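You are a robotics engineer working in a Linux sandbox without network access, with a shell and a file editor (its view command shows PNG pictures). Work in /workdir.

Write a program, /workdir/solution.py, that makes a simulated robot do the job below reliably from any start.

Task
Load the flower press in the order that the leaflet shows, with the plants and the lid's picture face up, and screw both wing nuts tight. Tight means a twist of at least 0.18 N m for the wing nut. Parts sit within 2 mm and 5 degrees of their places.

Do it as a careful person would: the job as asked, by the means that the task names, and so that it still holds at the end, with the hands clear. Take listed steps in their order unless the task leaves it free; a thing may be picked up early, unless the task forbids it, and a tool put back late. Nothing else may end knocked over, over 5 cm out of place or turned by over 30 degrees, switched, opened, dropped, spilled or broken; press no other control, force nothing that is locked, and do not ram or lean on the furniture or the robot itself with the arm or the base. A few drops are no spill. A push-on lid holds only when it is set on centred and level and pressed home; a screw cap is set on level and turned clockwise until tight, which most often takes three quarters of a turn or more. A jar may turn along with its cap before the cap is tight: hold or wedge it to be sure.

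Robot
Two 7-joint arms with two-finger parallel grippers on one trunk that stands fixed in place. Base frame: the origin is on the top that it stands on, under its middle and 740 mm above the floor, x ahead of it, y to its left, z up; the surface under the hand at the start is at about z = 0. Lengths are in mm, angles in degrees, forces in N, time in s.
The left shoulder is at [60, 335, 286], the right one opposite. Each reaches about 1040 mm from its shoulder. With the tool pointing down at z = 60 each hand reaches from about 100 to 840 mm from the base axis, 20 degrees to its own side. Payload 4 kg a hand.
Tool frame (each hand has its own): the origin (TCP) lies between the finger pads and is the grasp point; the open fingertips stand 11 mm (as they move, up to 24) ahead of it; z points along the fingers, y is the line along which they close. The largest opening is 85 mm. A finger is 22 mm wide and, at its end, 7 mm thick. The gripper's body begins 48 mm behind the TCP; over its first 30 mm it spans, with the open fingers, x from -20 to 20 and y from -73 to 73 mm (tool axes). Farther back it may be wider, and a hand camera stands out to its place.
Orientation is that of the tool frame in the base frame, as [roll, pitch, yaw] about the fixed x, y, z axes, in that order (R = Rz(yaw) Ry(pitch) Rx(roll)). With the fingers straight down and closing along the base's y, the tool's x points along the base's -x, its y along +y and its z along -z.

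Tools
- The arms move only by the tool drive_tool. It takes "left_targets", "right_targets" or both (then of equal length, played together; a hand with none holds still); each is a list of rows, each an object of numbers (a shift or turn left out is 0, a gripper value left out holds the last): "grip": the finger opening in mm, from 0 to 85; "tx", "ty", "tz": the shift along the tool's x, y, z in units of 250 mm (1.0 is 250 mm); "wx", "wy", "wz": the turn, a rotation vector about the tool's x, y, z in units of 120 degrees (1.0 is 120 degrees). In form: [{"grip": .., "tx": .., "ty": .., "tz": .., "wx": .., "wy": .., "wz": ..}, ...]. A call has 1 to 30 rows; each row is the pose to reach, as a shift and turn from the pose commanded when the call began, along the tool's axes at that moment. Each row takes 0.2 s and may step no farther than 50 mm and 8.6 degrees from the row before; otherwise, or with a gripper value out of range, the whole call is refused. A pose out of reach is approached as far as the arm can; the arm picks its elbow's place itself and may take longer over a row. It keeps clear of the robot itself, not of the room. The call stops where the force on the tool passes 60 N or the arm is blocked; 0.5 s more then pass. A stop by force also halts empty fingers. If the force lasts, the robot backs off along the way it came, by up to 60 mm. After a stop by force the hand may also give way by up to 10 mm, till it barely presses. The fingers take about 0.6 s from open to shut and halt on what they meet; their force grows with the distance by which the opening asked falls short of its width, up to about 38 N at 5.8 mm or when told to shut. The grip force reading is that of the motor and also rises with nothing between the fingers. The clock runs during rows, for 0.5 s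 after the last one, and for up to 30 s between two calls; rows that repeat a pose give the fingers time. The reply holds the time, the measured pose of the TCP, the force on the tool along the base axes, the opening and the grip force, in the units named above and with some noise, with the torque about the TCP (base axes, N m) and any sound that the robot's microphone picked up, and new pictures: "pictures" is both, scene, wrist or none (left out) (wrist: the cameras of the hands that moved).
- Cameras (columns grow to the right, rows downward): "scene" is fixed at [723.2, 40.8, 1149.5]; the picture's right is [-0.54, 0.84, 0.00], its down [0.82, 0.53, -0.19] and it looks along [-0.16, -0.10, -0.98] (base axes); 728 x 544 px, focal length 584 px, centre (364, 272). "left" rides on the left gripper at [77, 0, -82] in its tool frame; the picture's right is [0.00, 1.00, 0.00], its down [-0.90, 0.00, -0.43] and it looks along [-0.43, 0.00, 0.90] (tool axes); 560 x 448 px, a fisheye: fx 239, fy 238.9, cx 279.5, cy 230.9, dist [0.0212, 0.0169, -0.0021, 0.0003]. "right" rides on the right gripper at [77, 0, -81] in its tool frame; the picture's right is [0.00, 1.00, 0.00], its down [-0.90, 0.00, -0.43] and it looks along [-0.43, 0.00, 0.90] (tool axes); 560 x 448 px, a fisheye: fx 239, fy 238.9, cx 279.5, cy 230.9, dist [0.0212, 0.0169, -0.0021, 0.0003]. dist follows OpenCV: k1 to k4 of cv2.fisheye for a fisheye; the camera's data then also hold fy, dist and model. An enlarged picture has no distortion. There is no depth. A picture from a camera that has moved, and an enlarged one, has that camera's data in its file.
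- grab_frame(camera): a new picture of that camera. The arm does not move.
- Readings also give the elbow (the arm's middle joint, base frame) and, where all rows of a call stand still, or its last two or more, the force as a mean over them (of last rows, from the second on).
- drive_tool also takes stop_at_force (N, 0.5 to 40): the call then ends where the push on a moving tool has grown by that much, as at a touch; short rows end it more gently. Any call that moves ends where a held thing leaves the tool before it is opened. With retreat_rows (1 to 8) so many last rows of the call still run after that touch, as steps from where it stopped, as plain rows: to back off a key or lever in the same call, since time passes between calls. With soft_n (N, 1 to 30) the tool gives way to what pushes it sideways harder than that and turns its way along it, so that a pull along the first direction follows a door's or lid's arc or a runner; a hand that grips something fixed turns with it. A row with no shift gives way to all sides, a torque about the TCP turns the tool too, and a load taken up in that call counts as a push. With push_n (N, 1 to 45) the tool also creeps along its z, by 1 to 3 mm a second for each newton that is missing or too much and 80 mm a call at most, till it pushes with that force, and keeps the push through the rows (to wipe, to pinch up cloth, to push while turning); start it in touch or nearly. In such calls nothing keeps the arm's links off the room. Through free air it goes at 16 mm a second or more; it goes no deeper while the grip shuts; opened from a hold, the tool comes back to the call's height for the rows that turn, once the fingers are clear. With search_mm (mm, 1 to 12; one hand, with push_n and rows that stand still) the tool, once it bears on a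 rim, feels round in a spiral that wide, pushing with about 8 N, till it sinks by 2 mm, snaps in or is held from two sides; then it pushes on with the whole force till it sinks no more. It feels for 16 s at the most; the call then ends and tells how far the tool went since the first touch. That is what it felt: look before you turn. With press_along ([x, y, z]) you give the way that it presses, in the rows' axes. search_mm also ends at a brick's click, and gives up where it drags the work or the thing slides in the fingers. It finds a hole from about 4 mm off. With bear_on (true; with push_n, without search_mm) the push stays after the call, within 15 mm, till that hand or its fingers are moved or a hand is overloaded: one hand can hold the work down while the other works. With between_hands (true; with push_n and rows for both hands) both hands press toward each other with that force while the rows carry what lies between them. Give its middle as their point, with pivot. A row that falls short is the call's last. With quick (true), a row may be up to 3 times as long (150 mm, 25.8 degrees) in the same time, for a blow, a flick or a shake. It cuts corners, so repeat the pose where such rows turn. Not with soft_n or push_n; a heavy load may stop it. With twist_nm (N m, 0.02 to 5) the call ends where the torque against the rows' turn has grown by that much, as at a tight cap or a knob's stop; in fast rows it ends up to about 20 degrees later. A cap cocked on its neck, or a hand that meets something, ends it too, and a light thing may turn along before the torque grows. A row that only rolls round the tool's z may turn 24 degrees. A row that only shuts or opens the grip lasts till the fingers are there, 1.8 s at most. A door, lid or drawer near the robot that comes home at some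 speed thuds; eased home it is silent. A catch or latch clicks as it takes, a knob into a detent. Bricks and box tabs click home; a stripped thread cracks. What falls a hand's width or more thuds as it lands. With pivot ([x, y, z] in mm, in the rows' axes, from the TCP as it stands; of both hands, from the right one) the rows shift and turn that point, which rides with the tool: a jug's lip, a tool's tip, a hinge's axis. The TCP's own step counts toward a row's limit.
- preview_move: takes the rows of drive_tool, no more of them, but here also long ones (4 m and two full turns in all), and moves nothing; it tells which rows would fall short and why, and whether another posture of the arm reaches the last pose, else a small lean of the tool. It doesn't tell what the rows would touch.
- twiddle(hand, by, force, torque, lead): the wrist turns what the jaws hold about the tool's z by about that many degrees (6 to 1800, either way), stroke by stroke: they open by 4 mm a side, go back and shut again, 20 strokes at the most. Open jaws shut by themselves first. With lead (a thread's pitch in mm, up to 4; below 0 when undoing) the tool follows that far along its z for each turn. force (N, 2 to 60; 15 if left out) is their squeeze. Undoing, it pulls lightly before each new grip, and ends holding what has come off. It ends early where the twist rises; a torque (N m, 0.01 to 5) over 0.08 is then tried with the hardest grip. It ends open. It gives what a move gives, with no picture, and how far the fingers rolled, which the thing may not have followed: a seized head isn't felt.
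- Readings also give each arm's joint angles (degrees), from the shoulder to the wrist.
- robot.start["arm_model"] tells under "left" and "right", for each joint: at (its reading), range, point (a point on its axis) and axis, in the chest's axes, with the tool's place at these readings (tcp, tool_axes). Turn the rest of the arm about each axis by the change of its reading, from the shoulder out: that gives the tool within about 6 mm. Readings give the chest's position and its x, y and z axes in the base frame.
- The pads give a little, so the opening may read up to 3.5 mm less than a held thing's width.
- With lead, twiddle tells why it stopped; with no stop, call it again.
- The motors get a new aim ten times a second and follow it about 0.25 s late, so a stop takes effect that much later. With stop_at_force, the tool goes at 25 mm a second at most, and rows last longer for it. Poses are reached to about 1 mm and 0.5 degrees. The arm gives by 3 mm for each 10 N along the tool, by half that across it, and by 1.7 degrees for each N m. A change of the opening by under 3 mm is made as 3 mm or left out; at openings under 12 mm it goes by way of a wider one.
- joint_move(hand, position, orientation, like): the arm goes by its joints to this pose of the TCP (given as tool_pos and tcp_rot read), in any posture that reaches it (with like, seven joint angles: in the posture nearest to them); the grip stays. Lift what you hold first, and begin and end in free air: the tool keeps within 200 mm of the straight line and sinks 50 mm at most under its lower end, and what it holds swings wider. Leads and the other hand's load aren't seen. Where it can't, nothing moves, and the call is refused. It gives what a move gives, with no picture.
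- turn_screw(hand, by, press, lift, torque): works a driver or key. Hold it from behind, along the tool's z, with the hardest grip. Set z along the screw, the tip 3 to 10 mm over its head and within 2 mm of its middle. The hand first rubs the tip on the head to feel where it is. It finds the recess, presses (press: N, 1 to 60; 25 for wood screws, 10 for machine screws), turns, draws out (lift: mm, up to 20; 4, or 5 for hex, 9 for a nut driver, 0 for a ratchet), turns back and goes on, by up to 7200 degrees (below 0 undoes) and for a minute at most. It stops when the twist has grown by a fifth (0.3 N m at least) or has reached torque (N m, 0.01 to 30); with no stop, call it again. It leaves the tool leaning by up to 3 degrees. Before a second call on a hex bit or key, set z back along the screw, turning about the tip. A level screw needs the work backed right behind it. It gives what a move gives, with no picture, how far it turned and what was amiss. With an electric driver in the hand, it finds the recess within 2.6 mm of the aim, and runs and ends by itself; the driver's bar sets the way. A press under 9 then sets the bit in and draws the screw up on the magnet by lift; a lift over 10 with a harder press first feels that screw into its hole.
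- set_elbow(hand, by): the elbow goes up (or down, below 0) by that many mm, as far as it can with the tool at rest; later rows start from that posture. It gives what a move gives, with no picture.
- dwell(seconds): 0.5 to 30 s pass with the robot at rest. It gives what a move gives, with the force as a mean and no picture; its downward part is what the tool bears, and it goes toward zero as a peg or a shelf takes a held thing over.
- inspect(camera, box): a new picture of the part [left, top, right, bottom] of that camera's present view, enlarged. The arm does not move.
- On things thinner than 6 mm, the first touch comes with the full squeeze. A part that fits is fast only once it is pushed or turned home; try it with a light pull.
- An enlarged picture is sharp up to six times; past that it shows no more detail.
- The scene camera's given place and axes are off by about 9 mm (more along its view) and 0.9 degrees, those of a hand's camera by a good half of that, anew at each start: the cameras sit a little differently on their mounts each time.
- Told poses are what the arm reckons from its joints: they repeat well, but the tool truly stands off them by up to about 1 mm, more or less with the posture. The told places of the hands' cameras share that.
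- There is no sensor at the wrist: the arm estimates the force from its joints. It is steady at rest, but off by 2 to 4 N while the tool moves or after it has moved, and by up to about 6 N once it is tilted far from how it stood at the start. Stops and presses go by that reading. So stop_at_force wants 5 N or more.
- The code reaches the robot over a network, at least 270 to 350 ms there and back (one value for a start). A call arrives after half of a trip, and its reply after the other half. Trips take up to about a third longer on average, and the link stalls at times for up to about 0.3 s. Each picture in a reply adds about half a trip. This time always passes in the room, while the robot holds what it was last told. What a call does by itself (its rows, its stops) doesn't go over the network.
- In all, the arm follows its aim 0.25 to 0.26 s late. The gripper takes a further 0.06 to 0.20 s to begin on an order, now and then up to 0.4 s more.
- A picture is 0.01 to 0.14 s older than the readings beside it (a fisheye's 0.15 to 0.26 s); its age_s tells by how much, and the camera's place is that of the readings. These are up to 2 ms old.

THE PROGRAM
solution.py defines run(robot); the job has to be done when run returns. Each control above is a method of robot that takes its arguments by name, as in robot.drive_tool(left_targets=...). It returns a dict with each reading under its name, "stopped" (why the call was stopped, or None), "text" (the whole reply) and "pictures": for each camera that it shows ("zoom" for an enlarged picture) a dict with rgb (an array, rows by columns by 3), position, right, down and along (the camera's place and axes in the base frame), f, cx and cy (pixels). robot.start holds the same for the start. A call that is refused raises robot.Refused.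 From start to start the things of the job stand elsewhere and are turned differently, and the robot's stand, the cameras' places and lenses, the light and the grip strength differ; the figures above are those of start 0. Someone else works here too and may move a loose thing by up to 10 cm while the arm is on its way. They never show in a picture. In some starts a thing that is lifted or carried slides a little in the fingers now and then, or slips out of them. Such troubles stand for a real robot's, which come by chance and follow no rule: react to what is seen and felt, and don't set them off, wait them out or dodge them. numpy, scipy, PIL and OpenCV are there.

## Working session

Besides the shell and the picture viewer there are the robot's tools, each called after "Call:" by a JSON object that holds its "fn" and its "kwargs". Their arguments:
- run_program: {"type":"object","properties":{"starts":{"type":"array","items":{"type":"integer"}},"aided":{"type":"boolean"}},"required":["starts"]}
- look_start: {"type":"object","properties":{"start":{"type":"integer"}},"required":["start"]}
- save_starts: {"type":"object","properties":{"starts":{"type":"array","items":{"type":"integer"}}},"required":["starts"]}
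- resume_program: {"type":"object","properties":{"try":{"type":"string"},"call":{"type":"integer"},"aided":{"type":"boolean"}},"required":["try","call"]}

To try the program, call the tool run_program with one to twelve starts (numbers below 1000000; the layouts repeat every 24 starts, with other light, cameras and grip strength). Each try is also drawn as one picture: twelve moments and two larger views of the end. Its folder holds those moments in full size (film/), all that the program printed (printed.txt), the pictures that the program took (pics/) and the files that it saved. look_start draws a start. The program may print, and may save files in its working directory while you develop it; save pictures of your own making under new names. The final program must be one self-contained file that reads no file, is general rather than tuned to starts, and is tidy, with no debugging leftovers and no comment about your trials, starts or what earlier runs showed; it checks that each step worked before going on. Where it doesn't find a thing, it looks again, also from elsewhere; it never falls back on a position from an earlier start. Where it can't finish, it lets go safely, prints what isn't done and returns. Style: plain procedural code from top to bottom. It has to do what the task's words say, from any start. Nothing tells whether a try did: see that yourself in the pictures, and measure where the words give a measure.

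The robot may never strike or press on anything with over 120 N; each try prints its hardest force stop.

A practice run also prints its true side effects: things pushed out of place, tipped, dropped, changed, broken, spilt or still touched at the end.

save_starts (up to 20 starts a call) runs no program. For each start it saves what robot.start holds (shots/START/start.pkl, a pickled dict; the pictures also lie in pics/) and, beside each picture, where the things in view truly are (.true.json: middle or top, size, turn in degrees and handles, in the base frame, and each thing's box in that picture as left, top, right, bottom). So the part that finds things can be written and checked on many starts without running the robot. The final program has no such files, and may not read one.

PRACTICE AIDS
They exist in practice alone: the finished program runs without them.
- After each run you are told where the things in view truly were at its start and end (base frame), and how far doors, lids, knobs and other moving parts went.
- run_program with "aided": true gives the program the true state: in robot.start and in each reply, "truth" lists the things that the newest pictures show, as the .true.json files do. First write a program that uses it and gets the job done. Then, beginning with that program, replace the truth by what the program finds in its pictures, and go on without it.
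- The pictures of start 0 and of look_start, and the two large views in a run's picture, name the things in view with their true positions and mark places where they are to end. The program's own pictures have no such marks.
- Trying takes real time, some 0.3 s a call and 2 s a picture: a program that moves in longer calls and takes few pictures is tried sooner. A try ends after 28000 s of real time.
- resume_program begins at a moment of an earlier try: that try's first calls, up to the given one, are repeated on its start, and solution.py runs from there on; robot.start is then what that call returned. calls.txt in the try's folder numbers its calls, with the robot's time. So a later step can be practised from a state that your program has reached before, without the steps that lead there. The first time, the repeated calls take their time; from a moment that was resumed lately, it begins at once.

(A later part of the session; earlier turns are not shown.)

```bash
cd /workdir; grep -n "" runs/049_start126/log.txt | grep -v "try nut" | sed -n '/washer/,$p' | cut -c1-190 | awk 'NR>1' | grep -n "" | tail -n 230 | head -n 130 | cut -d: -f3- 
```

```text
[409 588s] bolt [-0.1   1.03 -0.  ] 0.58
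   #410 set_e l [475.5, 91.5, 107.7] [180.0, 0.1, -89.8] F[-0.8, -2.3, -1.9] M[0.28, -0.07, -0.14] w33.5/44.7 J[40, 36, 15, 97, -12, 49, 70] {'hand': 'left', 'by': 300} 
   TEXT left hand out of reach, approached as far as the arm can: row 1
[411 590s]   firm 0.68
[411 590s] inhand nut [-16.31   0.62  16.82] [0.31 0.66 0.14] [ 0.27  0.45 -2.38] 0.68
[411 590s] stand 3.86 [473.45   3.91  67.88] 0.43
   #412 drive l [472.8, 3.8, 73.2] [-150.3, -85.4, -119.7] F[2.2, -0.4, -0.7] M[-0.21, 0.01, -0.44] w33.5/44.6 J[-34, 95, -55, 104, -46, 31, 158]  
   #413 drive l [473.9, 3.8, 67.0] [-150.1, -85.4, -119.9] F[-0.7, -0.5, 1.3] M[-0.12, 0.03, 0.03] w33.5/44.2 J[-34, 95, -55, 103, -46, 32, 158] {'stop_at_force': 5} stopped in row 7 (le
   TEXT stopped in row 7 (left hand): the force on the tool changed by as much as was asked; the commanded pose now lies on the row's line, as far along as the tool got
   #414 drive l [473.9, 3.8, 67.0] [-150.1, -85.4, -119.9] F[-1.0, -0.5, 1.0] M[-0.13, 0.03, 0.04] w33.5/44.3 J[-34, 95, -55, 103, -46, 32, 158]  
[414 598s] stood [ 0.45 -0.11 -0.88]
   #415 drive l [473.9, 3.8, 66.9] [-150.1, -85.4, -119.9] F[-0.8, -0.5, 0.5] M[-0.09, 0.04, 0.02] w45.1/0.0 J[-34, 95, -55, 103, -46, 32, 158]  
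   #416 drive l [473.9, 3.7, 117.1] [-179.9, -0.3, -89.8] F[0.3, -1.6, -1.7] M[0.16, -0.12, 0.04] w45.1/0.1 J[48, 40, 17, 86, -13, 55, 62]  
   #417 drive l [475.9, 59.7, 104.7] [-180.0, -0.3, -89.8] F[-0.4, -2.1, -1.7] M[0.13, -0.11, -0.19] w85.3/0.1 J[43, 38, 16, 94, -13, 50, 68]  
   #419 drive l [410.3, 44.9, 104.6] [-179.9, -0.3, -89.9] F[-0.3, -1.6, -0.3] M[0.22, -0.03, -0.04] w85.3/0.1 J[50, 34, 17, 103, -13, 45, 63]  
   #421 drive l [540.6, 44.4, 104.8] [180.0, -0.3, -89.9] F[1.8, -1.1, -2.0] M[0.0, 0.03, -0.22] w85.3/0.0 J[40, 45, 17, 79, -14, 58, 70]  
   #423 drive l [475.3, -10.1, 105.5] [-179.9, -0.2, -89.9] F[1.9, -1.8, -1.6] M[0.12, 0.2, -0.2] w85.3/0.1 J[48, 42, 16, 84, -13, 55, 61]  
[424 611s] part nut [473.9  -11.61  58.29] 0.51 -0.5 0.63
   #425 drive l [439.5, 450.2, 228.6] [-179.7, 0.0, -109.7] F[2.1, -1.5, -0.1] M[0.22, 0.17, -0.12] w85.3/0.0 J[0, 17, 23, 102, -8, 62, 136]  
   #426 drive r [420.0, -121.2, 124.1] [179.9, 0.2, 69.7] F[1.5, 0.7, -0.4] M[-0.15, 0.01, 0.02] w72.4/0.1 J[41, 28, 15, 108, -10, 45, 49]  
[427 629s]   press? [444.58 -56.16  50.14] 1.0 0.09
   #428 drive r [415.6, -135.1, 81.5] [179.6, -38.0, 70.1] F[0.4, 1.8, -0.1] M[-0.34, -0.03, 0.0] w72.4/0.0 J[-36, 51, -57, 135, -45, -9, 114]  
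   #429 drive r [415.5, -135.3, 56.3] [179.5, -37.9, 70.1] F[2.7, 1.1, 0.9] M[-0.19, 0.18, 0.34] w72.4/0.0 J[-36, 58, -58, 135, -44, -15, 116] {'stop_at_force': 8} 
   #430 drive r [415.6, -135.3, 56.1] [179.6, -38.0, 70.1] F[2.7, 0.7, 1.5] M[-0.1, 0.1, 0.3] w54.0/44.4 J[-36, 58, -58, 135, -43, -15, 116]  
   #431 drive l [474.7, 93.1, 104.4] [-179.9, 0.1, -90.2] F[1.3, -1.2, 0.4] M[0.12, 0.25, -0.15] w85.3/0.1 J[41, 36, 18, 97, -14, 48, 73]  
[432 642s] bolt [ 0.53 -0.08  0.  ] 0.58
   #433 drive l [474.3, -4.8, 120.0] [179.8, 0.0, 8.0] F[-1.6, 0.1, 0.3] M[0.05, -0.22, -0.15] w20.8/0.1 J[63, 46, 44, 85, -34, 63, -20]  
   #434 drive l [474.1, -11.3, 120.4] [179.8, 0.1, 15.4] F[-1.4, -1.1, -2.8] M[0.15, -0.12, -0.15] w20.8/0.0 J[64, 46, 45, 84, -35, 64, -28]  
   #435 drive l [473.7, -11.4, 99.9] [179.8, 0.1, 15.4] F[-1.1, -1.9, -0.5] M[0.14, -0.16, -0.03] w20.8/0.0 J[64, 48, 44, 86, -36, 61, -27]  
[436 648s] check nut [-0.22 -0.22  0.02] 0.63
   #437 drive l [473.2, -11.7, 91.3] [179.8, 0.1, 15.4] F[-0.5, -2.4, -0.4] M[0.29, -0.05, -0.03] w20.8/0.0 J[64, 49, 45, 86, -38, 61, -26]  
   #438 drive l [473.6, -11.8, 92.8] [179.7, 0.1, 15.4] F[-0.1, -2.0, -0.4] M[0.32, 0.1, -0.09] w20.8/0.0 J[64, 49, 45, 86, -38, 61, -26]  
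   #439 drive l [473.5, -12.0, 91.5] [-179.8, -0.1, 15.4] F[1.0, -2.6, -1.0] M[0.39, 0.24, -0.08] w20.8/0.0 J[64, 49, 45, 86, -37, 61, -26]  
   #440 drive l [473.8, -11.6, 75.8] [-179.8, -0.1, 15.4] F[-1.2, -1.3, -2.6] M[0.22, -0.11, -0.05] w20.8/0.1 J[64, 50, 44, 86, -38, 59, -26] {'stop_at_force': 6} 
[440 655s] reached [ 0.3  -0.16  0.23]
   #441 drive l [473.8, -11.6, 76.0] [-179.8, -0.1, 15.4] F[-1.2, -1.3, -2.3] M[0.21, -0.11, -0.06] w12.7/44.8 J[64, 50, 44, 86, -38, 59, -26]  
   #442 drive l [473.6, -11.5, 89.8] [-179.8, -0.1, 15.4] F[-0.2, 0.3, -1.6] M[0.13, 0.03, -0.25] w12.7/44.3 J[64, 49, 44, 86, -37, 61, -26]  
   #443 drive l [473.7, 21.5, 104.9] [179.8, 0.0, 15.4] F[-1.6, -2.7, 0.1] M[0.34, -0.44, -0.01] w12.7/45.0 J[62, 46, 45, 90, -36, 60, -23]  
   #444 drive l [473.1, 21.1, 112.2] [-179.8, -0.1, 114.7] F[-0.4, -1.4, -1.3] M[0.23, -0.16, -0.02] w12.7/44.4 J[72, 55, 68, 90, -53, 72, -110]  
   #445 drive l [473.2, 20.9, 113.5] [-179.9, 0.0, 130.0] F[0.0, -2.6, -1.1] M[0.33, -0.07, -0.08] w12.7/44.9 J[73, 56, 70, 90, -54, 74, -124]  
[446 665s]   firm 0.61
[446 665s] inhand nut [ 0.09  0.21 26.53] [0.4  0.18 0.03] [0.31 0.21 0.17] 0.61
[447 665s] bolt [ 0.57 -0.58  0.  ] 0.74
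   #448 drive l [474.0, 20.3, 94.5] [-179.9, 0.0, 130.0] F[-0.9, -4.0, -1.1] M[0.5, -0.26, 0.06] w12.7/45.2 J[72, 58, 69, 90, -56, 72, -124]  
   #449 drive l [473.5, 20.2, 89.0] [-179.9, 0.0, 130.0] F[-0.1, -2.8, -3.1] M[0.34, -0.18, 0.06] w12.7/45.0 J[72, 58, 68, 91, -56, 71, -123]  
   #450 drive l [473.6, 20.0, 89.2] [-179.9, 0.0, 130.0] F[-0.2, -2.7, -3.1] M[0.34, -0.18, 0.05] w12.7/44.4 J[72, 58, 68, 91, -56, 71, -123]  
   #451 drive l [474.1, 20.4, 89.6] [179.8, -0.3, 130.0] F[-0.8, -2.1, -1.2] M[0.18, -0.31, -0.12] w12.7/45.0 J[72, 58, 68, 90, -56, 72, -124]  
   #452 drive l [474.1, 20.6, 85.2] [179.9, -0.3, 130.0] F[-0.1, -0.7, -1.6] M[0.0, -0.23, 0.0] w12.7/44.5 J[72, 59, 69, 90, -57, 72, -123] {'stop_at_force': 5} stopped in row 9 (left ha
   TEXT stopped in row 9 (left hand): the force on the tool changed by as much as was asked; the commanded pose now lies on the row's line, as far along as the tool got
[452 674s] touch [ 0.18  0.39 -1.32]
   #453 drive l [474.0, 20.6, 84.8] [179.9, -0.3, 32.4] F[-1.0, -0.6, 5.7] M[0.06, 0.06, -0.05] w12.7/44.6 J[63, 48, 46, 91, -39, 58, -38] {'push_n': 5, 'twist_nm': 0.42} 
   #454 drive l [474.0, 20.5, 84.6] [180.0, -0.4, -64.8] F[-0.8, -1.1, 3.8] M[0.46, 0.06, 0.14] w12.7/44.6 J[47, 42, 18, 90, -16, 50, 41] {'push_n': 5, 'twist_nm': 0.42} 
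   #455 drive l [474.2, 20.4, 84.4] [-179.9, -0.3, -140.0] F[-2.3, 0.4, 3.4] M[0.07, -0.2, -0.03] w12.7/44.8 J[34, 42, -4, 89, 3, 49, 101] {'push_n': 5, 'twist_nm': 0.42} 
[455 684s] started [-0.05 -0.18 -2.12]
   #456 drive l [474.2, 20.5, 84.3] [-179.9, -0.3, -140.0] F[-1.1, -0.7, -2.4] M[0.02, -0.26, -0.05] w44.8/0.1 J[34, 42, -4, 89, 3, 49, 101]  
   #457 drive l [473.2, 21.2, 103.9] [179.9, 0.0, -117.9] F[-0.4, -0.7, -1.4] M[0.09, -0.16, -0.1] w44.8/0.2 J[37, 40, 1, 88, -1, 52, 82]  
   #459 drive l [472.8, 21.5, 103.5] [-179.7, -0.1, 62.1] F[-0.4, -1.0, -1.4] M[0.12, -0.17, 0.06] w44.8/0.0 J[64, 47, 48, 90, -38, 61, -68]  
[460 692s] on bolt [ 0.82 -0.58 -1.84] 40.13 0.0 0.53
   #461 drive l [473.8, 21.1, 104.4] [-179.6, -0.1, 40.1] F[-0.8, -2.5, -1.5] M[0.4, -0.26, -0.33] w44.8/0.1 J[62, 46, 43, 89, -34, 60, -49]  
   #462 drive l [473.6, 20.8, 90.9] [-179.6, -0.1, 40.3] F[0.0, -3.0, -1.3] M[0.45, 0.18, -0.08] w44.8/0.1 J[61, 47, 42, 90, -35, 58, -49]  
   #463 drive l [474.1, 20.0, 93.7] [-179.9, 0.2, 40.3] F[0.0, -2.1, -1.3] M[0.3, 0.2, -0.21] w44.8/0.1 J[61, 46, 42, 90, -35, 58, -49]  
   #464 drive l [474.7, 21.0, 93.8] [179.7, -0.1, 39.7] F[0.1, -1.2, -1.9] M[0.06, 0.06, -0.23] w44.8/0.2 J[61, 46, 42, 90, -35, 57, -48]  
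   #465 drive l [474.7, 21.0, 93.9] [179.7, -0.1, 39.8] F[-1.5, -1.2, 0.0] M[0.12, -0.09, -0.18] w3.2/40.3 J[61, 46, 42, 90, -35, 57, -48]  
   #466 drive l [473.7, 20.0, 93.6] [-179.8, -0.2, -118.6] F[-0.9, -3.3, -0.7] M[0.33, 0.14, -0.22] w3.2/40.7 J[36, 41, 0, 89, 0, 50, 82] {'twist_nm': 0.42} 
   #467 drive l [474.4, 20.4, 93.5] [179.7, 0.2, 61.9] F[0.9, -2.8, -1.9] M[0.34, 0.03, -0.18] w44.8/0.0 J[64, 48, 47, 90, -39, 59, -67]  
   #468 drive l [474.3, 20.6, 93.7] [179.7, 0.2, 61.8] F[-0.1, -2.4, 0.0] M[0.38, 0.01, -0.15] w3.2/40.5 J[64, 48, 47, 90, -39, 59, -67]  
   #469 drive l [474.2, 20.5, 93.1] [-179.9, 0.0, -118.2] F[-1.5, -0.1, 0.2] M[0.09, 0.0, -0.16] w3.2/40.2 J[37, 41, 1, 89, -1, 50, 82] {'twist_nm': 0.42} 
   #470 drive l [474.7, 20.4, 93.4] [179.7, 0.0, 61.8] F[-1.4, -2.4, -3.3] M[0.36, -0.38, -0.06] w44.8/0.1 J[64, 48, 48, 90, -40, 60, -66]  
   #471 drive l [474.4, 20.4, 93.1] [179.7, 0.0, 61.7] F[-1.2, -2.9, 0.7] M[0.48, -0.18, -0.03] w3.2/40.6 J[64, 48, 48, 90, -40, 60, -66]  
   #472 drive l [474.3, 20.5, 92.6] [-179.8, 0.0, -118.3] F[-1.3, -1.5, -0.7] M[0.33, -0.23, -0.11] w3.2/40.2 J[37, 41, 0, 89, 0, 50, 82] {'twist_nm': 0.42} 
   #473 drive l [475.0, 20.2, 92.2] [179.6, 0.0, 61.7] F[0.1, -0.2, -1.9] M[-0.06, -0.14, -0.08] w44.8/0.0 J[64, 48, 48, 90, -40, 59, -67]  
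   #474 drive l [474.5, 20.6, 92.1] [179.6, 0.0, 61.6] F[-0.5, -1.1, 0.3] M[0.17, -0.07, -0.07] w3.2/40.7 J[64, 48, 47, 90, -39, 59, -67]  
   #475 drive l [474.2, 20.7, 91.5] [-179.7, 0.0, -118.2] F[1.5, -1.7, -2.9] M[0.2, 0.13, -0.26] w3.2/40.3 J[37, 41, 1, 89, -1, 50, 82] {'twist_nm': 0.42} 
   #476 drive l [474.5, 21.3, 91.6] [179.7, 0.0, 61.8] F[0.7, -0.3, -2.2] M[-0.15, 0.09, -0.25] w44.8/0.0 J[64, 48, 48, 91, -40, 60, -66]  
   #477 drive l [474.3, 20.3, 92.5] [179.7, 0.0, 61.7] F[-1.7, 0.5, 1.4] M[-0.03, -0.12, -0.35] w3.2/40.4 J[64, 48, 48, 90, -40, 60, -66]  
   #478 drive l [474.8, 20.8, 92.2] [-179.7, 0.0, -118.2] F[0.1, -0.9, 1.2] M[0.09, 0.22, -0.1] w3.2/40.8 J[37, 41, 0, 89, 0, 50, 82] {'twist_nm': 0.42} 
   #479 drive l [474.6, 20.6, 91.8] [179.8, 0.1, 61.7] F[-0.1, -3.0, -3.3] M[0.4, -0.01, -0.18] w44.8/0.1 J[64, 48, 48, 90, -40, 60, -66]  
   #480 drive l [474.5, 20.5, 91.9] [179.8, 0.1, 61.6] F[0.2, -2.5, -1.3] M[0.39, 0.09, -0.17] w3.2/40.5 J[64, 48, 48, 90, -40, 60, -66]  
   #481 drive l [474.2, 20.6, 91.1] [-179.6, 0.0, -118.4] F[0.1, -1.2, 3.6] M[0.14, 0.11, -0.17] w3.2/40.5 J[38, 41, 2, 90, -1, 49, 83] {'twist_nm': 0.42} 
   #482 drive l [474.5, 20.6, 91.0] [179.9, -0.3, 61.7] F[0.6, -2.6, -2.9] M[0.28, -0.07, -0.16] w44.8/0.0 J[64, 48, 48, 90, -40, 60, -66]  
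   #483 drive l [474.3, 20.4, 91.4] [179.7, 0.1, 61.6] F[-1.2, -1.1, 1.3] M[0.27, -0.04, -0.2] w3.2/40.7 J[64, 48, 48, 90, -40, 60, -66]  
   #484 drive l [474.3, 20.6, 90.8] [-179.7, -0.1, -118.2] F[0.7, -3.5, 1.4] M[0.43, 0.21, -0.08] w3.2/40.1 J[38, 41, 2, 90, -1, 49, 83] {'twist_nm': 0.42} 
   #485 drive l [474.5, 20.2, 90.4] [179.6, 0.0, 61.9] F[1.0, -0.8, -1.5] M[-0.04, 0.22, 0.12] w44.8/0.0 J[64, 48, 48, 91, -40, 59, -66]  
   #486 drive l [474.4, 20.3, 90.4] [179.7, 0.0, 61.8] F[0.8, 0.7, 1.5] M[-0.2, 0.31, 0.13] w3.2/39.9 J[64, 48, 48, 91, -40, 59, -66]  
   #487 drive l [474.3, 20.4, 89.7] [-179.6, 0.0, -118.3] F[-0.1, -0.3, 1.5] M[0.01, 0.06, -0.04] w3.2/40.2 J[38, 41, 2, 90, -1, 49, 83] {'twist_nm': 0.42} 
   #488 drive l [474.6, 20.7, 90.4] [179.6, 0.1, 61.9] F[-1.1, -1.6, -2.6] M[0.17, -0.19, -0.2] w44.8/0.1 J[64, 48, 49, 91, -41, 60, -66]  
   #489 drive l [474.6, 20.9, 90.4] [179.6, 0.1, 61.8] F[-1.8, -0.7, 1.6] M[0.19, -0.1, -0.23] w3.2/40.6 J[64, 48, 48, 91, -41, 60, -66]  
   #490 drive l [474.5, 20.3, 89.8] [-179.8, 0.0, -118.3] F[0.8, -1.3, 1.9] M[0.14, 0.21, -0.21] w3.2/40.5 J[38, 41, 2, 89, -2, 49, 83] {'twist_nm': 0.42} 
   #491 drive l [475.0, 20.7, 89.4] [179.7, -0.2, 61.9] F[0.5, -2.0, -1.5] M[0.03, 0.12, 0.07] w44.8/0.1 J[64, 49, 49, 90, -41, 60, -66]  
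   #492 drive l [474.5, 20.6, 89.7] [179.7, -0.2, 61.8] F[-0.1, -2.3, 1.8] M[0.18, 0.12, 0.03] w3.2/40.3 J[64, 48, 49, 91, -41, 60, -66]  
   #493 drive l [474.4, 20.4, 88.9] [-179.8, 0.0, -118.0] F[-0.1, -3.6, -0.6] M[0.25, -0.02, 0.14] w3.5/40.2 J[37, 41, 1, 89, -1, 49, 82] {'twist_nm': 0.42} 
   #494 drive l [474.3, 20.9, 88.6] [179.9, -0.1, 62.1] F[2.5, -2.2, -2.9] M[0.17, 0.36, -0.21] w44.8/0.1 J[64, 48, 48, 90, -40, 59, -67]  
   #495 drive l [474.5, 20.6, 88.7] [179.9, 0.0, 61.9] F[-0.2, -1.9, 1.8] M[0.08, 0.01, -0.05] w3.5/40.9 J[64, 48, 48, 90, -40, 59, -66]  
   #496 drive l [474.4, 20.6, 88.4] [179.8, -0.3, 16.9] F[1.6, 0.6, -1.1] M[0.13, -0.12, -0.3] w3.5/40.4 J[58, 45, 37, 90, -31, 55, -28] {'twist_nm': 0.42} stopped in row 7 (left hand): 
   TEXT stopped in row 7 (left hand): the torque grew by the amount asked; the commanded pose is now the measured one
   #497 drive l [475.8, 19.8, 88.3] [179.7, -0.3, 12.4] F[1.1, -3.9, -2.3] M[0.25, -0.08, 0.4] w3.5/40.9 J[58, 45, 36, 90, -30, 54, -25]  
   #498 drive l [474.8, 20.1, 88.5] [179.7, -0.3, 11.4] F[-0.4, 0.1, -3.1] M[-0.1, -0.23, -0.04] w44.8/0.2 J[58, 45, 35, 90, -30, 54, -24]  
[498 820s] stopped 53.22 0.44 44.8
   #499 drive l [474.6, 21.1, 106.8] [-179.8, -0.2, -81.8] F[1.7, -0.3, -0.4] M[-0.08, 0.22, -0.26] w44.8/0.1 J[43, 40, 11, 89, -9, 52, 52]  
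   #500 drive l [474.4, 21.4, 106.8] [-179.7, -0.1, -117.3] F[-0.4, -1.3, -1.4] M[0.11, -0.16, 0.04] w44.8/0.1 J[37, 40, 2, 89, -1, 52, 82]  
   #502 drive l [473.7, 21.2, 106.6] [179.8, 0.2, 62.7] F[-1.1, -0.9, -2.5] M[0.15, -0.29, -0.1] w44.8/0.2 J[64, 47, 49, 90, -39, 61, -68]  
[503 830s] on bolt [ 2.55 -1.34 -6.66] 13.59 0.0 0.57
   #504 drive r [415.5, -135.5, 56.5] [179.7, -38.1, 69.4] F[0.3, 0.2, -0.7] M[-0.05, -0.2, 0.08] w72.4/0.2 J[-36, 58, -58, 136, -43, -16, 115]  
   #505 drive r [415.2, -134.9, 126.7] [179.6, -38.0, 69.4] F[1.1, 1.6, -0.9] M[-0.15, 0.08, 0.06] w72.4/0.1 J[-36, 39, -55, 134, -48, 3, 111]  
[505 835s] DONE nut left
   #506 set_e l [474.5, 21.0, 107.2] [179.8, 0.2, 62.6] F[1.4, -2.3, -1.6] M[0.28, 0.31, -0.15] w44.8/0.1 J[49, 40, 20, 89, -16, 53, -86] {'hand': 'left', 'by': 300} 
   TEXT left hand out of reach, approached as far as the arm can: row 1
   #507 drive l [452.7, 254.7, 184.2] [179.8, -0.4, -31.4] F[-1.5, -2.3, -2.0] M[0.27, -0.23, -0.16] w44.8/0.0 J[10, 20, -1, 106, 0, 53, 21]  
   #508 drive l [435.5, 449.6, 228.8] [-179.8, -0.2, -109.4] F[0.2, 0.9, -2.0] M[-0.21, -0.12, -0.13] w44.8/0.1 J[-27, 17, -11, 102, 3, 61, 124]  
   #509 drive r [546.7, -381.3, 162.8] [177.7, -2.1, 157.8] F[0.5, 1.0, 0.2] M[-0.26, -0.07, -0.01] w85.3/0.1 J[-26, 37, -30, 88, 17, 61, 150]  
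   #510 drive r [557.7, -401.1, 165.2] [-180.0, 0.1, 164.4] F[-0.6, 2.8, 0.9] M[-0.56, -0.26, -0.16] w85.3/0.1 J[-27, 37, -31, 87, 21, 62, 156]  
   #513 drive r [493.0, -556.4, 77.4] [179.7, 0.1, 89.6] F[1.0, 1.6, 0.5] M[-0.37, 0.08, 0.1] w85.3/0.1 J[-33, 40, -9, 96, 8, 44, 111]  
   #515 drive r [558.9, -541.5, 77.9] [179.8, 0.1, 89.6] F[0.7, 0.9, 1.1] M[-0.22, -0.05, -0.03] w85.3/0.0 J[-28, 45, -8, 84, 8, 51, 107]  
   #517 drive r [428.6, -540.5, 77.8] [179.6, 0.1, 89.6] F[1.1, 0.7, -0.6] M[-0.28, -0.16, 0.0] w85.3/0.0 J[-37, 34, -10, 109, 9, 38, 111]  
   #519 drive r [494.6, -485.5, 78.2] [179.8, 0.1, 89.6] F[0.1, -0.8, -1.2] M[0.01, -0.18, 0.0] w85.3/0.1 J[-26, 37, -10, 101, 9, 42, 102]  
[520 862s] part nut [ 497.69 -473.66   15.04] 89.37 -13.83 0.67
[520 862s] wings (33.3,) 0.0 -165.56 [ 0.   0.  17.9]
   #521 drive r [491.9, -482.0, 78.6] [-179.9, -0.2, -3.6] F[1.3, 0.1, 0.6] M[-0.11, 0.03, 0.04] w42.1/0.1 J[-9, 37, 16, 103, -15, 42, 29]  
   #522 drive r [489.7, -478.8, 77.9] [-179.7, -0.1, -96.5] F[-0.2, 0.7, -0.1] M[-0.12, -0.18, -0.02] w42.1/0.1 J[8, 41, 42, 104, -36, 48, -45]  
   #523 drive r [487.7, -476.4, 78.6] [-179.9, 0.4, -166.0] F[0.1, 1.0, -1.0] M[-0.21, -0.15, 0.02] w42.1/0.0 J[17, 48, 59, 105, -50, 56, -102]  
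   #524 drive r [487.7, -476.2, 56.5] [-179.9, 0.4, -165.9] F[0.0, 1.2, 0.3] M[-0.33, -0.01, 0.03] w42.1/0.0 J[16, 50, 56, 106, -52, 54, -101]  
[525 884s] check nut [ 0.1   1.31 -0.08] 0.67
   #526 drive r [488.5, -475.1, 49.0] [-179.9, 0.4, -165.9] F[0.3, 1.9, 1.1] M[-0.42, -0.12, -0.03] w42.1/0.0 J[16, 51, 57, 106, -54, 54, -100]  
   #527 drive r [489.4, -474.2, 49.0] [179.9, -0.1, -165.9] F[0.7, 0.9, 1.3] M[-0.17, -0.04, 0.01] w42.1/0.0 J[16, 51, 57, 106, -53, 55, -100]  
   #528 drive r [491.1, -474.3, 49.0] [179.9, -0.1, -165.4] F[0.4, 1.2, 0.6] M[-0.25, -0.13, -0.08] w42.1/0.0 J[16, 51, 57, 105, -53, 55, -100]  
   #529 drive r [490.7, -474.9, 36.1] [179.9, -0.1, -165.4] F[0.6, 1.8, 2.5] M[-0.27, 0.03, 0.11] w42.1/0.1 J[15, 52, 56, 106, -55, 53, -99] {'stop_at_force': 6} stopped in row 6 (right 
   TEXT stopped in row 6 (right hand): the force on the tool changed by as much as was asked; the commanded pose now lies on the row's line, as far along as the tool got
[529 890s] reached [ 0.61 -0.75 -3.08]
   #530 drive r [491.4, -474.5, 36.4] [-179.8, -0.2, -165.4] F[0.6, 1.2, 0.4] M[-0.31, -0.13, 0.03] w14.9/44.6 J[16, 53, 56, 106, -54, 53, -100]  
[530 892s] MISSED 14.9 33.3
```

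```bash
cd /workdir; cat parts/74_grasp.py parts/78_nut.py parts/90_run.py
```

```text
# ---------------------------------------------------------------- taking washers and nuts

def ground_round(kind, pose, views):
    """Heights on a 1 mm grid round a loose part: the mat where any picture shows it, else the board."""
    centre, mat = at_height(middle_of(kind, pose), 0), False
    for view in views:
        rgb, seen, _ = plane_view(view, (centre, np.eye(3)), (100, 100), 1.0)
        mat = mat | (cv2.medianBlur(is_mat(rgb).astype(np.uint8), 3) > 0) & seen
    disc = cv2.getStructuringElement(cv2.MORPH_ELLIPSE, (17, 17) if kind == "nut" else (25, 25))
    heights = BOARD_TOP * cv2.morphologyEx((~mat).astype(np.uint8), cv2.MORPH_OPEN, disc)
    lowest = place(pose, state["models"][kind]["points"])[:, 2].min()
    floor = min((0, BOARD_TOP, BLOCK_TOP, LID_TOP), key=lambda level: abs(level - lowest))
    return centre, cv2.dilate(np.maximum(heights, floor), np.ones((3, 3)))


def height_under(points, ground):
    """The height of the ground, or of the loaded press, under each point."""
    cells = np.clip(np.round(points[..., :2] - ground[0][:2]).astype(int) + 50, 0, 100)
    x, y, _ = np.moveaxis(local(state["press"], points), -1, 0)
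    off_bolt = np.hypot(np.abs(x) - BOLT_X, y)
    off_base = np.maximum(np.abs(x) - BASE[0] / 2, np.abs(y) - BASE[1] / 2)
    nut = (off_bolt < 19) & np.isin(np.sign(x), state["fitted"]["nut"])
    press = np.select([nut, off_bolt < 5, off_bolt < 11, off_base < -2, off_base < 1],
                      [NUT_SEAT + 20, BOLT_TOP, LID_TOP + WASHER_H, LID_TOP, BASE_TOP])
    return np.maximum(ground[1][cells[..., 0], cells[..., 1]], press)


def gripper_points(width):
    """Points under the fingers, their links, the body and the camera, as the hand shuts on a thing that wide."""
    half, tip = width / 2, tip_reach(width)
    fingers = [[x, side * (half + y), tip - z] for x in np.linspace(-11.5, 11.5, 7) for side in (1, -1)
               for y, z in ((1, 0), (4, 0), (7.5, 0), (11, 0), (15, 12), (19, 26))]
    links = [[x, y * (half + 40), tip - 34] for x in (-20, 0, 20) for y in np.linspace(-1, 1, 9)]
    body = [[x, y, -48] for x in (-20, 20) for y in (-73, -50, 50, 73)]
    camera = [[x, y, -60] for x in (60, 100) for y in (-22, 22)]
    return np.array(fingers + links + body + camera)


def deepest(point, axes, width, ground, most):
    """The grasp with the fingertips as far past a point as the ground lets them go, and how far that is."""
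    depths = np.arange(most - 22, most + 0.1, 0.5)
    places = point + np.outer(depths - tip_reach(width), axes[:, 2])
    points = places[:, None] + gripper_points(width) @ axes.T
    clear = np.cumprod((points[..., 2] > height_under(points, ground) + 0.2).all(axis=1)).sum()
    return (places[max(clear - 1, 0)], axes), depths[max(clear - 1, 0)]


def check_part(hand, kind, pose):
    """See a part again from just over it, its height being known. Gives the same pose back if it is hidden."""
    middle = middle_of(kind, pose)
    view = zoom(hand, middle, 30)
    points, tangents = part_edges(kind, view, pose)
    shift = best_shift(view, place(pose, points), tangents @ pose[1].T, middle, 7)[0] - middle
    seen, match = fit_part(kind, [view], (pose[0] + shift, pose[1]), (1.2, 0.8, 0.5), (3, 3, 0.1, 1, 1, 5))
    keep("check", view, seen, kind)
    say("check", kind, seen[0] - pose[0], match)
    return seen if match > 0.4 else pose


def take_part(hand, kind, pose, grasp, width, touch, give=3.2):
    """Reach a grasp that was planned for a part's pose and lift the part. Gives its pose in the tool, or None."""
    travel(hand, backed_off(grasp, 45), 105 if over_lid(pose[0], 130) else 78, grip=width + 8)
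    move(hand, backed_off(grasp, 24), step=15)
    seen = check_part(hand, kind, pose)
    grasp = (grasp[0] + at_height(middle_of(kind, seen) - middle_of(kind, pose), 0), grasp[1])
    reach_down(hand, grasp, touch)
    held = compose(invert(state["pose"][hand]), seen)
    say("reached", local(grasp, state["pose"][hand][0]))
    if pose_gap(grasp, state["pose"][hand])[0] < 9 and width - give < set_grip(hand, 0) < width + 2.5:
        state["taken from"], shut = state["aim"][hand], state["width"][hand]
        move(hand, raised(state["aim"][hand], 14), step=5)
        if holds(hand, shut, 3) or (state["width"][hand] > 8 and gripping(hand)):
            return held[0] - middle_of(kind, held) * Y, held[1]
        # The part has sprung out, and the fingers may have shut on a bolt or a peg instead.
        move(hand, raised(state["taken from"], 3), step=3, stop_at_force=5)
    say("MISSED", state["width"][hand], width)
    set_grip(hand, width + 8)
    state["missed"].append(grasp)
    move(hand, backed_off(state["aim"][hand], 50), step=15)
    return None


def carry_in(hand):
    """Bring a held part from the hand's side of the table to the press, low so that it can't fall far."""
    gate = camera_over(hand, bolt_tip(end_for(hand)), facing(hand, 90), 66)
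    if SIDE[hand] * (state["aim"][hand][0][1] - gate[0][1]) > 0:
        travel(hand, gate, 66, step=30)


def held_part(hand, kind, held):
    """Where a part sits in the fingers now, in the tool's frame, or None if it can't be made out."""
    if not gripping(hand):
        return None
    tool = state["pose"][hand]
    view = zoom(hand, middle_of(kind, compose(tool, held)), 26)
    hinge = middle_of(kind, held)
    reaches = (1.6, 1.0, 0.6, 0.4)
    best, most = fit_part(kind, [view], compose(tool, held), reaches, (1, 1, 0.1, 0.5, 0.5, 8), tool[1])
    say("  firm", most)
    for count, (x, z, pitch) in enumerate(product((0, -3, 3), (0, 3), (0, -14, 14))):
        if count == 1 and most > 0.5:
            break
        guess = compose((hinge + [x, 0, z], turn(pitch * Y)), (held[0] - hinge, held[1]))
        pose, match = fit_part(kind, [view], compose(tool, guess), reaches, (3, 1, 1.5, 4, 15, 8), tool[1])
        if match > most + 0.03:
            best, most = pose, match
    keep("inhand", view, best, kind)
    now = compose(invert(tool), best)
    say("inhand", kind, now[0], now[0] - held[0], turn_of(now[1] @ held[1].T), most)
    return now if most > 0.33 else None


# ---------------------------------------------------------------- standing a nut up

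def wing_grasp(hand, pose, ground):
    """The best way to take a lying nut by its wing tips, the camera on the wings' side, and its width; or None."""
    rims = np.array([[[side * x, y, z] for x, z in np.linspace(WING[2], WING[3], 5) for y in (-WING_Y, WING_Y)]
                     for side in (1, -1)])
    contact, along, across = place(pose, WING[3][1] * Z), pose[1][:, 2], pose[1][:, 0]
    options = []
    for share, pitch, offset in product((0, 0.5, 1), (0, 8, 16, 24), range(-4, 15, 2)):
        closing = unit(across * [1, 1, share])
        under = unit(closing * closing[2] - Z)
        ahead = np.cross(closing, under) * np.sign(np.cross(closing, under) @ along)
        axes = np.column_stack([ahead, np.cross(under, ahead), under]) @ turn(-pitch * Y)
        grasp, _ = deepest(contact - offset * axes[:, 0], axes, WING_SPAN, ground, 7)
        x, _, z = np.moveaxis(local(grasp, place(pose, rims)), -1, 0)
        cover = np.minimum(11 - np.abs(x), tip_reach(WING_SPAN) - z)
        hold = np.minimum(cover, 4 - 0.35 * (WING[3][1] - rims[..., 2])).max(axis=1).min()
        swing = np.degrees(np.arccos(-axes[:, 2] @ along))
        below = -local(pose, place(grasp, fingertip_corners(WING_SPAN)))[:, 2].min()
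        skew = np.degrees(np.arccos(min(closing @ across, 1)))
        cost = -hold + 0.05 * max(swing - 75, 0) + 0.1 * max(swing - 92, 0) + 0.3 * max(below + 1.5, 0)
        if hold > 1.6 and swing < 118 and skew < 25 and wrist_span(hand, grasp) > 260:
            options.append((cost + 0.03 * skew + 0.02 * abs(offset), grasp, WING_SPAN - 0.5))
    return best_option(options)


def pinch_grasp(hand, pose, ground):
    """The best way to take a nut from above however it lies, and its width between the fingers."""
    cloud, centre = place(pose, state["models"]["nut"]["points"]), place(pose, 6 * Z)
    options = []
    for yaw, pitch, offset in product(range(-110, 170, 10), (0, -14, 14, -28, 28), (0, -6, 6)):
        axes = facing(hand, yaw) @ turn(pitch * Y)
        x, y, _ = local((centre, axes), cloud).T
        y = y[np.abs(x + offset) < 12.5]
        width, square = np.ptp(y), np.abs(axes[:, 1] @ pose[1]).max()
        grasp, depth = deepest(centre + axes @ [-offset, y.min() + width / 2, 0], axes, width, ground, 7)
        cost = -min(depth, 5) + 15 * (1 - square) + width / 10 + abs(pitch) / 14 + abs(offset) / 6 + abs(yaw - 45) / 200
        if wrist_span(hand, grasp) > 260:
            options.append((cost, grasp, width))
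    return best_option(options)


def set_on_lid(hand, held, axes, spot):
    """Set a held nut down at a spot on the lid with the tool turned so. Gives where its middle is, or None."""
    width = state["width"][hand]
    solid = np.vstack([place(held, state["models"]["nut"]["points"]), fingertip_corners(width)]) @ axes.T
    goal = (at_height(spot - axes @ place(held, 4 * Z), LID_TOP - solid[:, 2].min()), axes)
    say("stand", lean(axes @ held[1][:, 2]), goal[0], (axes @ held[0])[2] - solid[:, 2].min())
    if not move(hand, (at_height(goal[0], 108), axes), raised(goal, 6), step=12) or not gripping(hand):
        return None
    move(hand, raised(goal, -2.5), step=1.5, stop_at_force=5)
    ease(hand)
    centre = middle_of("nut", compose(state["pose"][hand], held))
    say("stood", state["pose"][hand][0] - goal[0])
    set_grip(hand, width + 12)
    high = raised(state["aim"][hand], 50)
    move(hand, raised(state["aim"][hand], 10), high, (high[0], facing(hand, 90)), step=15)
    return centre


def bring_nut(hand, held, by_wings):
    """Put a held nut on the lid beside its bolt, stood up if it is held by its wing tips. Gives its place, or None."""
    carry_in(hand)
    if not gripping(hand) or not sight_bolt(hand, 108):
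        return None
    axes, inward = facing(hand, 90), -end_for(hand) * state["press"][1][:, 0]
    if not by_wings:
        if lean(axes @ held[1][:, 2]) > 150:
            # A nut that is upside down is set down aslant, so that it topples onto its side.
            axes = min((down(heading(inward) + 90 * side) @ turn(28 * side * X) @ held[1].T for side in (1, -1)),
                       key=lambda option: abs(yaw_of(hand, option) - 45))
        return set_on_lid(hand, held, axes, bolt_tip(end_for(hand)) + 42 * inward)
    raise_elbow(hand, 20)
    held, inward = held_part(hand, "nut", held), -SIDE[hand] * Y
    if held is None:
        return None
    axis = axes @ held[1][:, 2]
    axes = turn(unit(np.cross(axis, Z)) * lean(axis)) @ axes
    axes = turn((heading(inward) - heading(axes[:, 2])) * Z) @ axes
    axes = turn(np.cross(Z, inward) * max(lean(-axes[:, 2]) - 86, 0)) @ axes
    return set_on_lid(hand, held, axes, bolt_tip(end_for(hand)) + 33 * inward)


def on_bolt(hand, pose):
    """Whether a nut sits on the bolt on the hand's side."""
    return lean(pose[1][:, 2]) < 12 and pose[0][2] > NUT_SEAT - 1.3 and flat_gap(pose[0], bolt_tip(end_for(hand))) < 12


def upright_nut(hand, near):
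    """Get a nut to stand upright on the lid beside the hand's bolt, unless it is on it. Gives its pose, or None."""
    found, misses = None, 0
    for _ in range(14):
        found = found or find_part(hand, "nut", near)
        if found is None:
            return None
        pose, views = found
        beside = over_lid(pose[0], -3) and 26 < flat_gap(pose[0], bolt_tip(end_for(hand))) < 54
        if on_bolt(hand, pose) or (beside and lean(pose[1][:, 2]) < 12):
            return pose
        ground = ground_round("nut", pose, views)
        wings = wing_grasp(hand, pose, ground) if misses % 3 < 2 and lean(pose[1][:, 2]) > 55 else None
        plan = wings or pinch_grasp(hand, pose, ground)
        if plan is None:
            return None
        keep("ground", ground, pose, plan)
        say("wings" if wings else "pinch", plan[1:], lean(-plan[0][1][:, 2]), yaw_of(hand, plan[0][1]), local(plan[0], place(pose, WING[3][1] * Z)))
        held = take_part(hand, "nut", pose, *plan, touch=True, give=3.2 if wings else plan[1] - 6)
        misses = misses + 1 if held is None else 0
        centre = middle_of("nut", pose) if held is None else bring_nut(hand, held, wings is not None)
        put_back(hand)
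        near = state["pose"][hand][0] if centre is None else centre
        found = None if centre is None else measure_part(hand, "nut", centre)
    return None


# ---------------------------------------------------------------- the job

def begin(robot):
    state.clear()
    state.update(robot=robot, pose={}, width={}, squeeze={}, moment={}, joints={}, lens={}, seat={})
    state.update(mount={hand: np.zeros(6) for hand in HANDS}, models={kind: part_model(kind) for kind in MIDDLE})
    state.update(plates=[], stack=[], fitted={kind: [] for kind in MIDDLE}, missed=[], busy="right", holding=[])
    state.update(shifted=np.zeros(3), refusals={hand: 0 for hand in HANDS})
    note(robot.start)
    state["aim"] = dict(state["pose"])
    for hand in HANDS:
        state["lens"][hand] = make_view(robot.start["pictures"][hand], hand)
        state["seat"][hand] = compose(invert(state["pose"][hand]), state["lens"][hand]["told"])


def do_job(todo):
    """Go through the leaflet's steps till one fails, and strike those that are done off the list."""
    if not all(calibrate(hand) for hand in HANDS):
        return
    for kind in ORDER:
        if not add_plate(kind):
            return
        state["stack"].append(kind)
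        todo.pop(0)
    for kind, add in (("washer", add_washer), ("nut", add_nut)):
        for hand in HANDS:
            if not add(hand):
                return
            state["fitted"][kind].append(end_for(hand))
            say("DONE", kind, hand)
            todo.pop(0)
    if retighten_nuts():
        todo.pop(0)


def clear_hands():
    """Set down what is still held and take both hands away."""
    for hand in HANDS:
        try:
            release_press()
            put_back(hand)
            park(hand)
        except state["robot"].Refused as error:
            print(f"The {hand} hand could not be taken away: {error}")


def run(robot):
    todo = ORDER + [f"{hand} {kind}" for kind in MIDDLE for hand in HANDS] + ["last check of the nuts"]
    begin(robot)
    try:
        do_job(todo)
    except (robot.Refused, ValueError, cv2.error) as error:
        say(traceback.format_exc())
        print("Stopped:", error)
    clear_hands()
    say("END", todo)
    print("Not done: " + ", ".join(todo) + "." if todo else "The press is loaded and both wing nuts are tight.")
```

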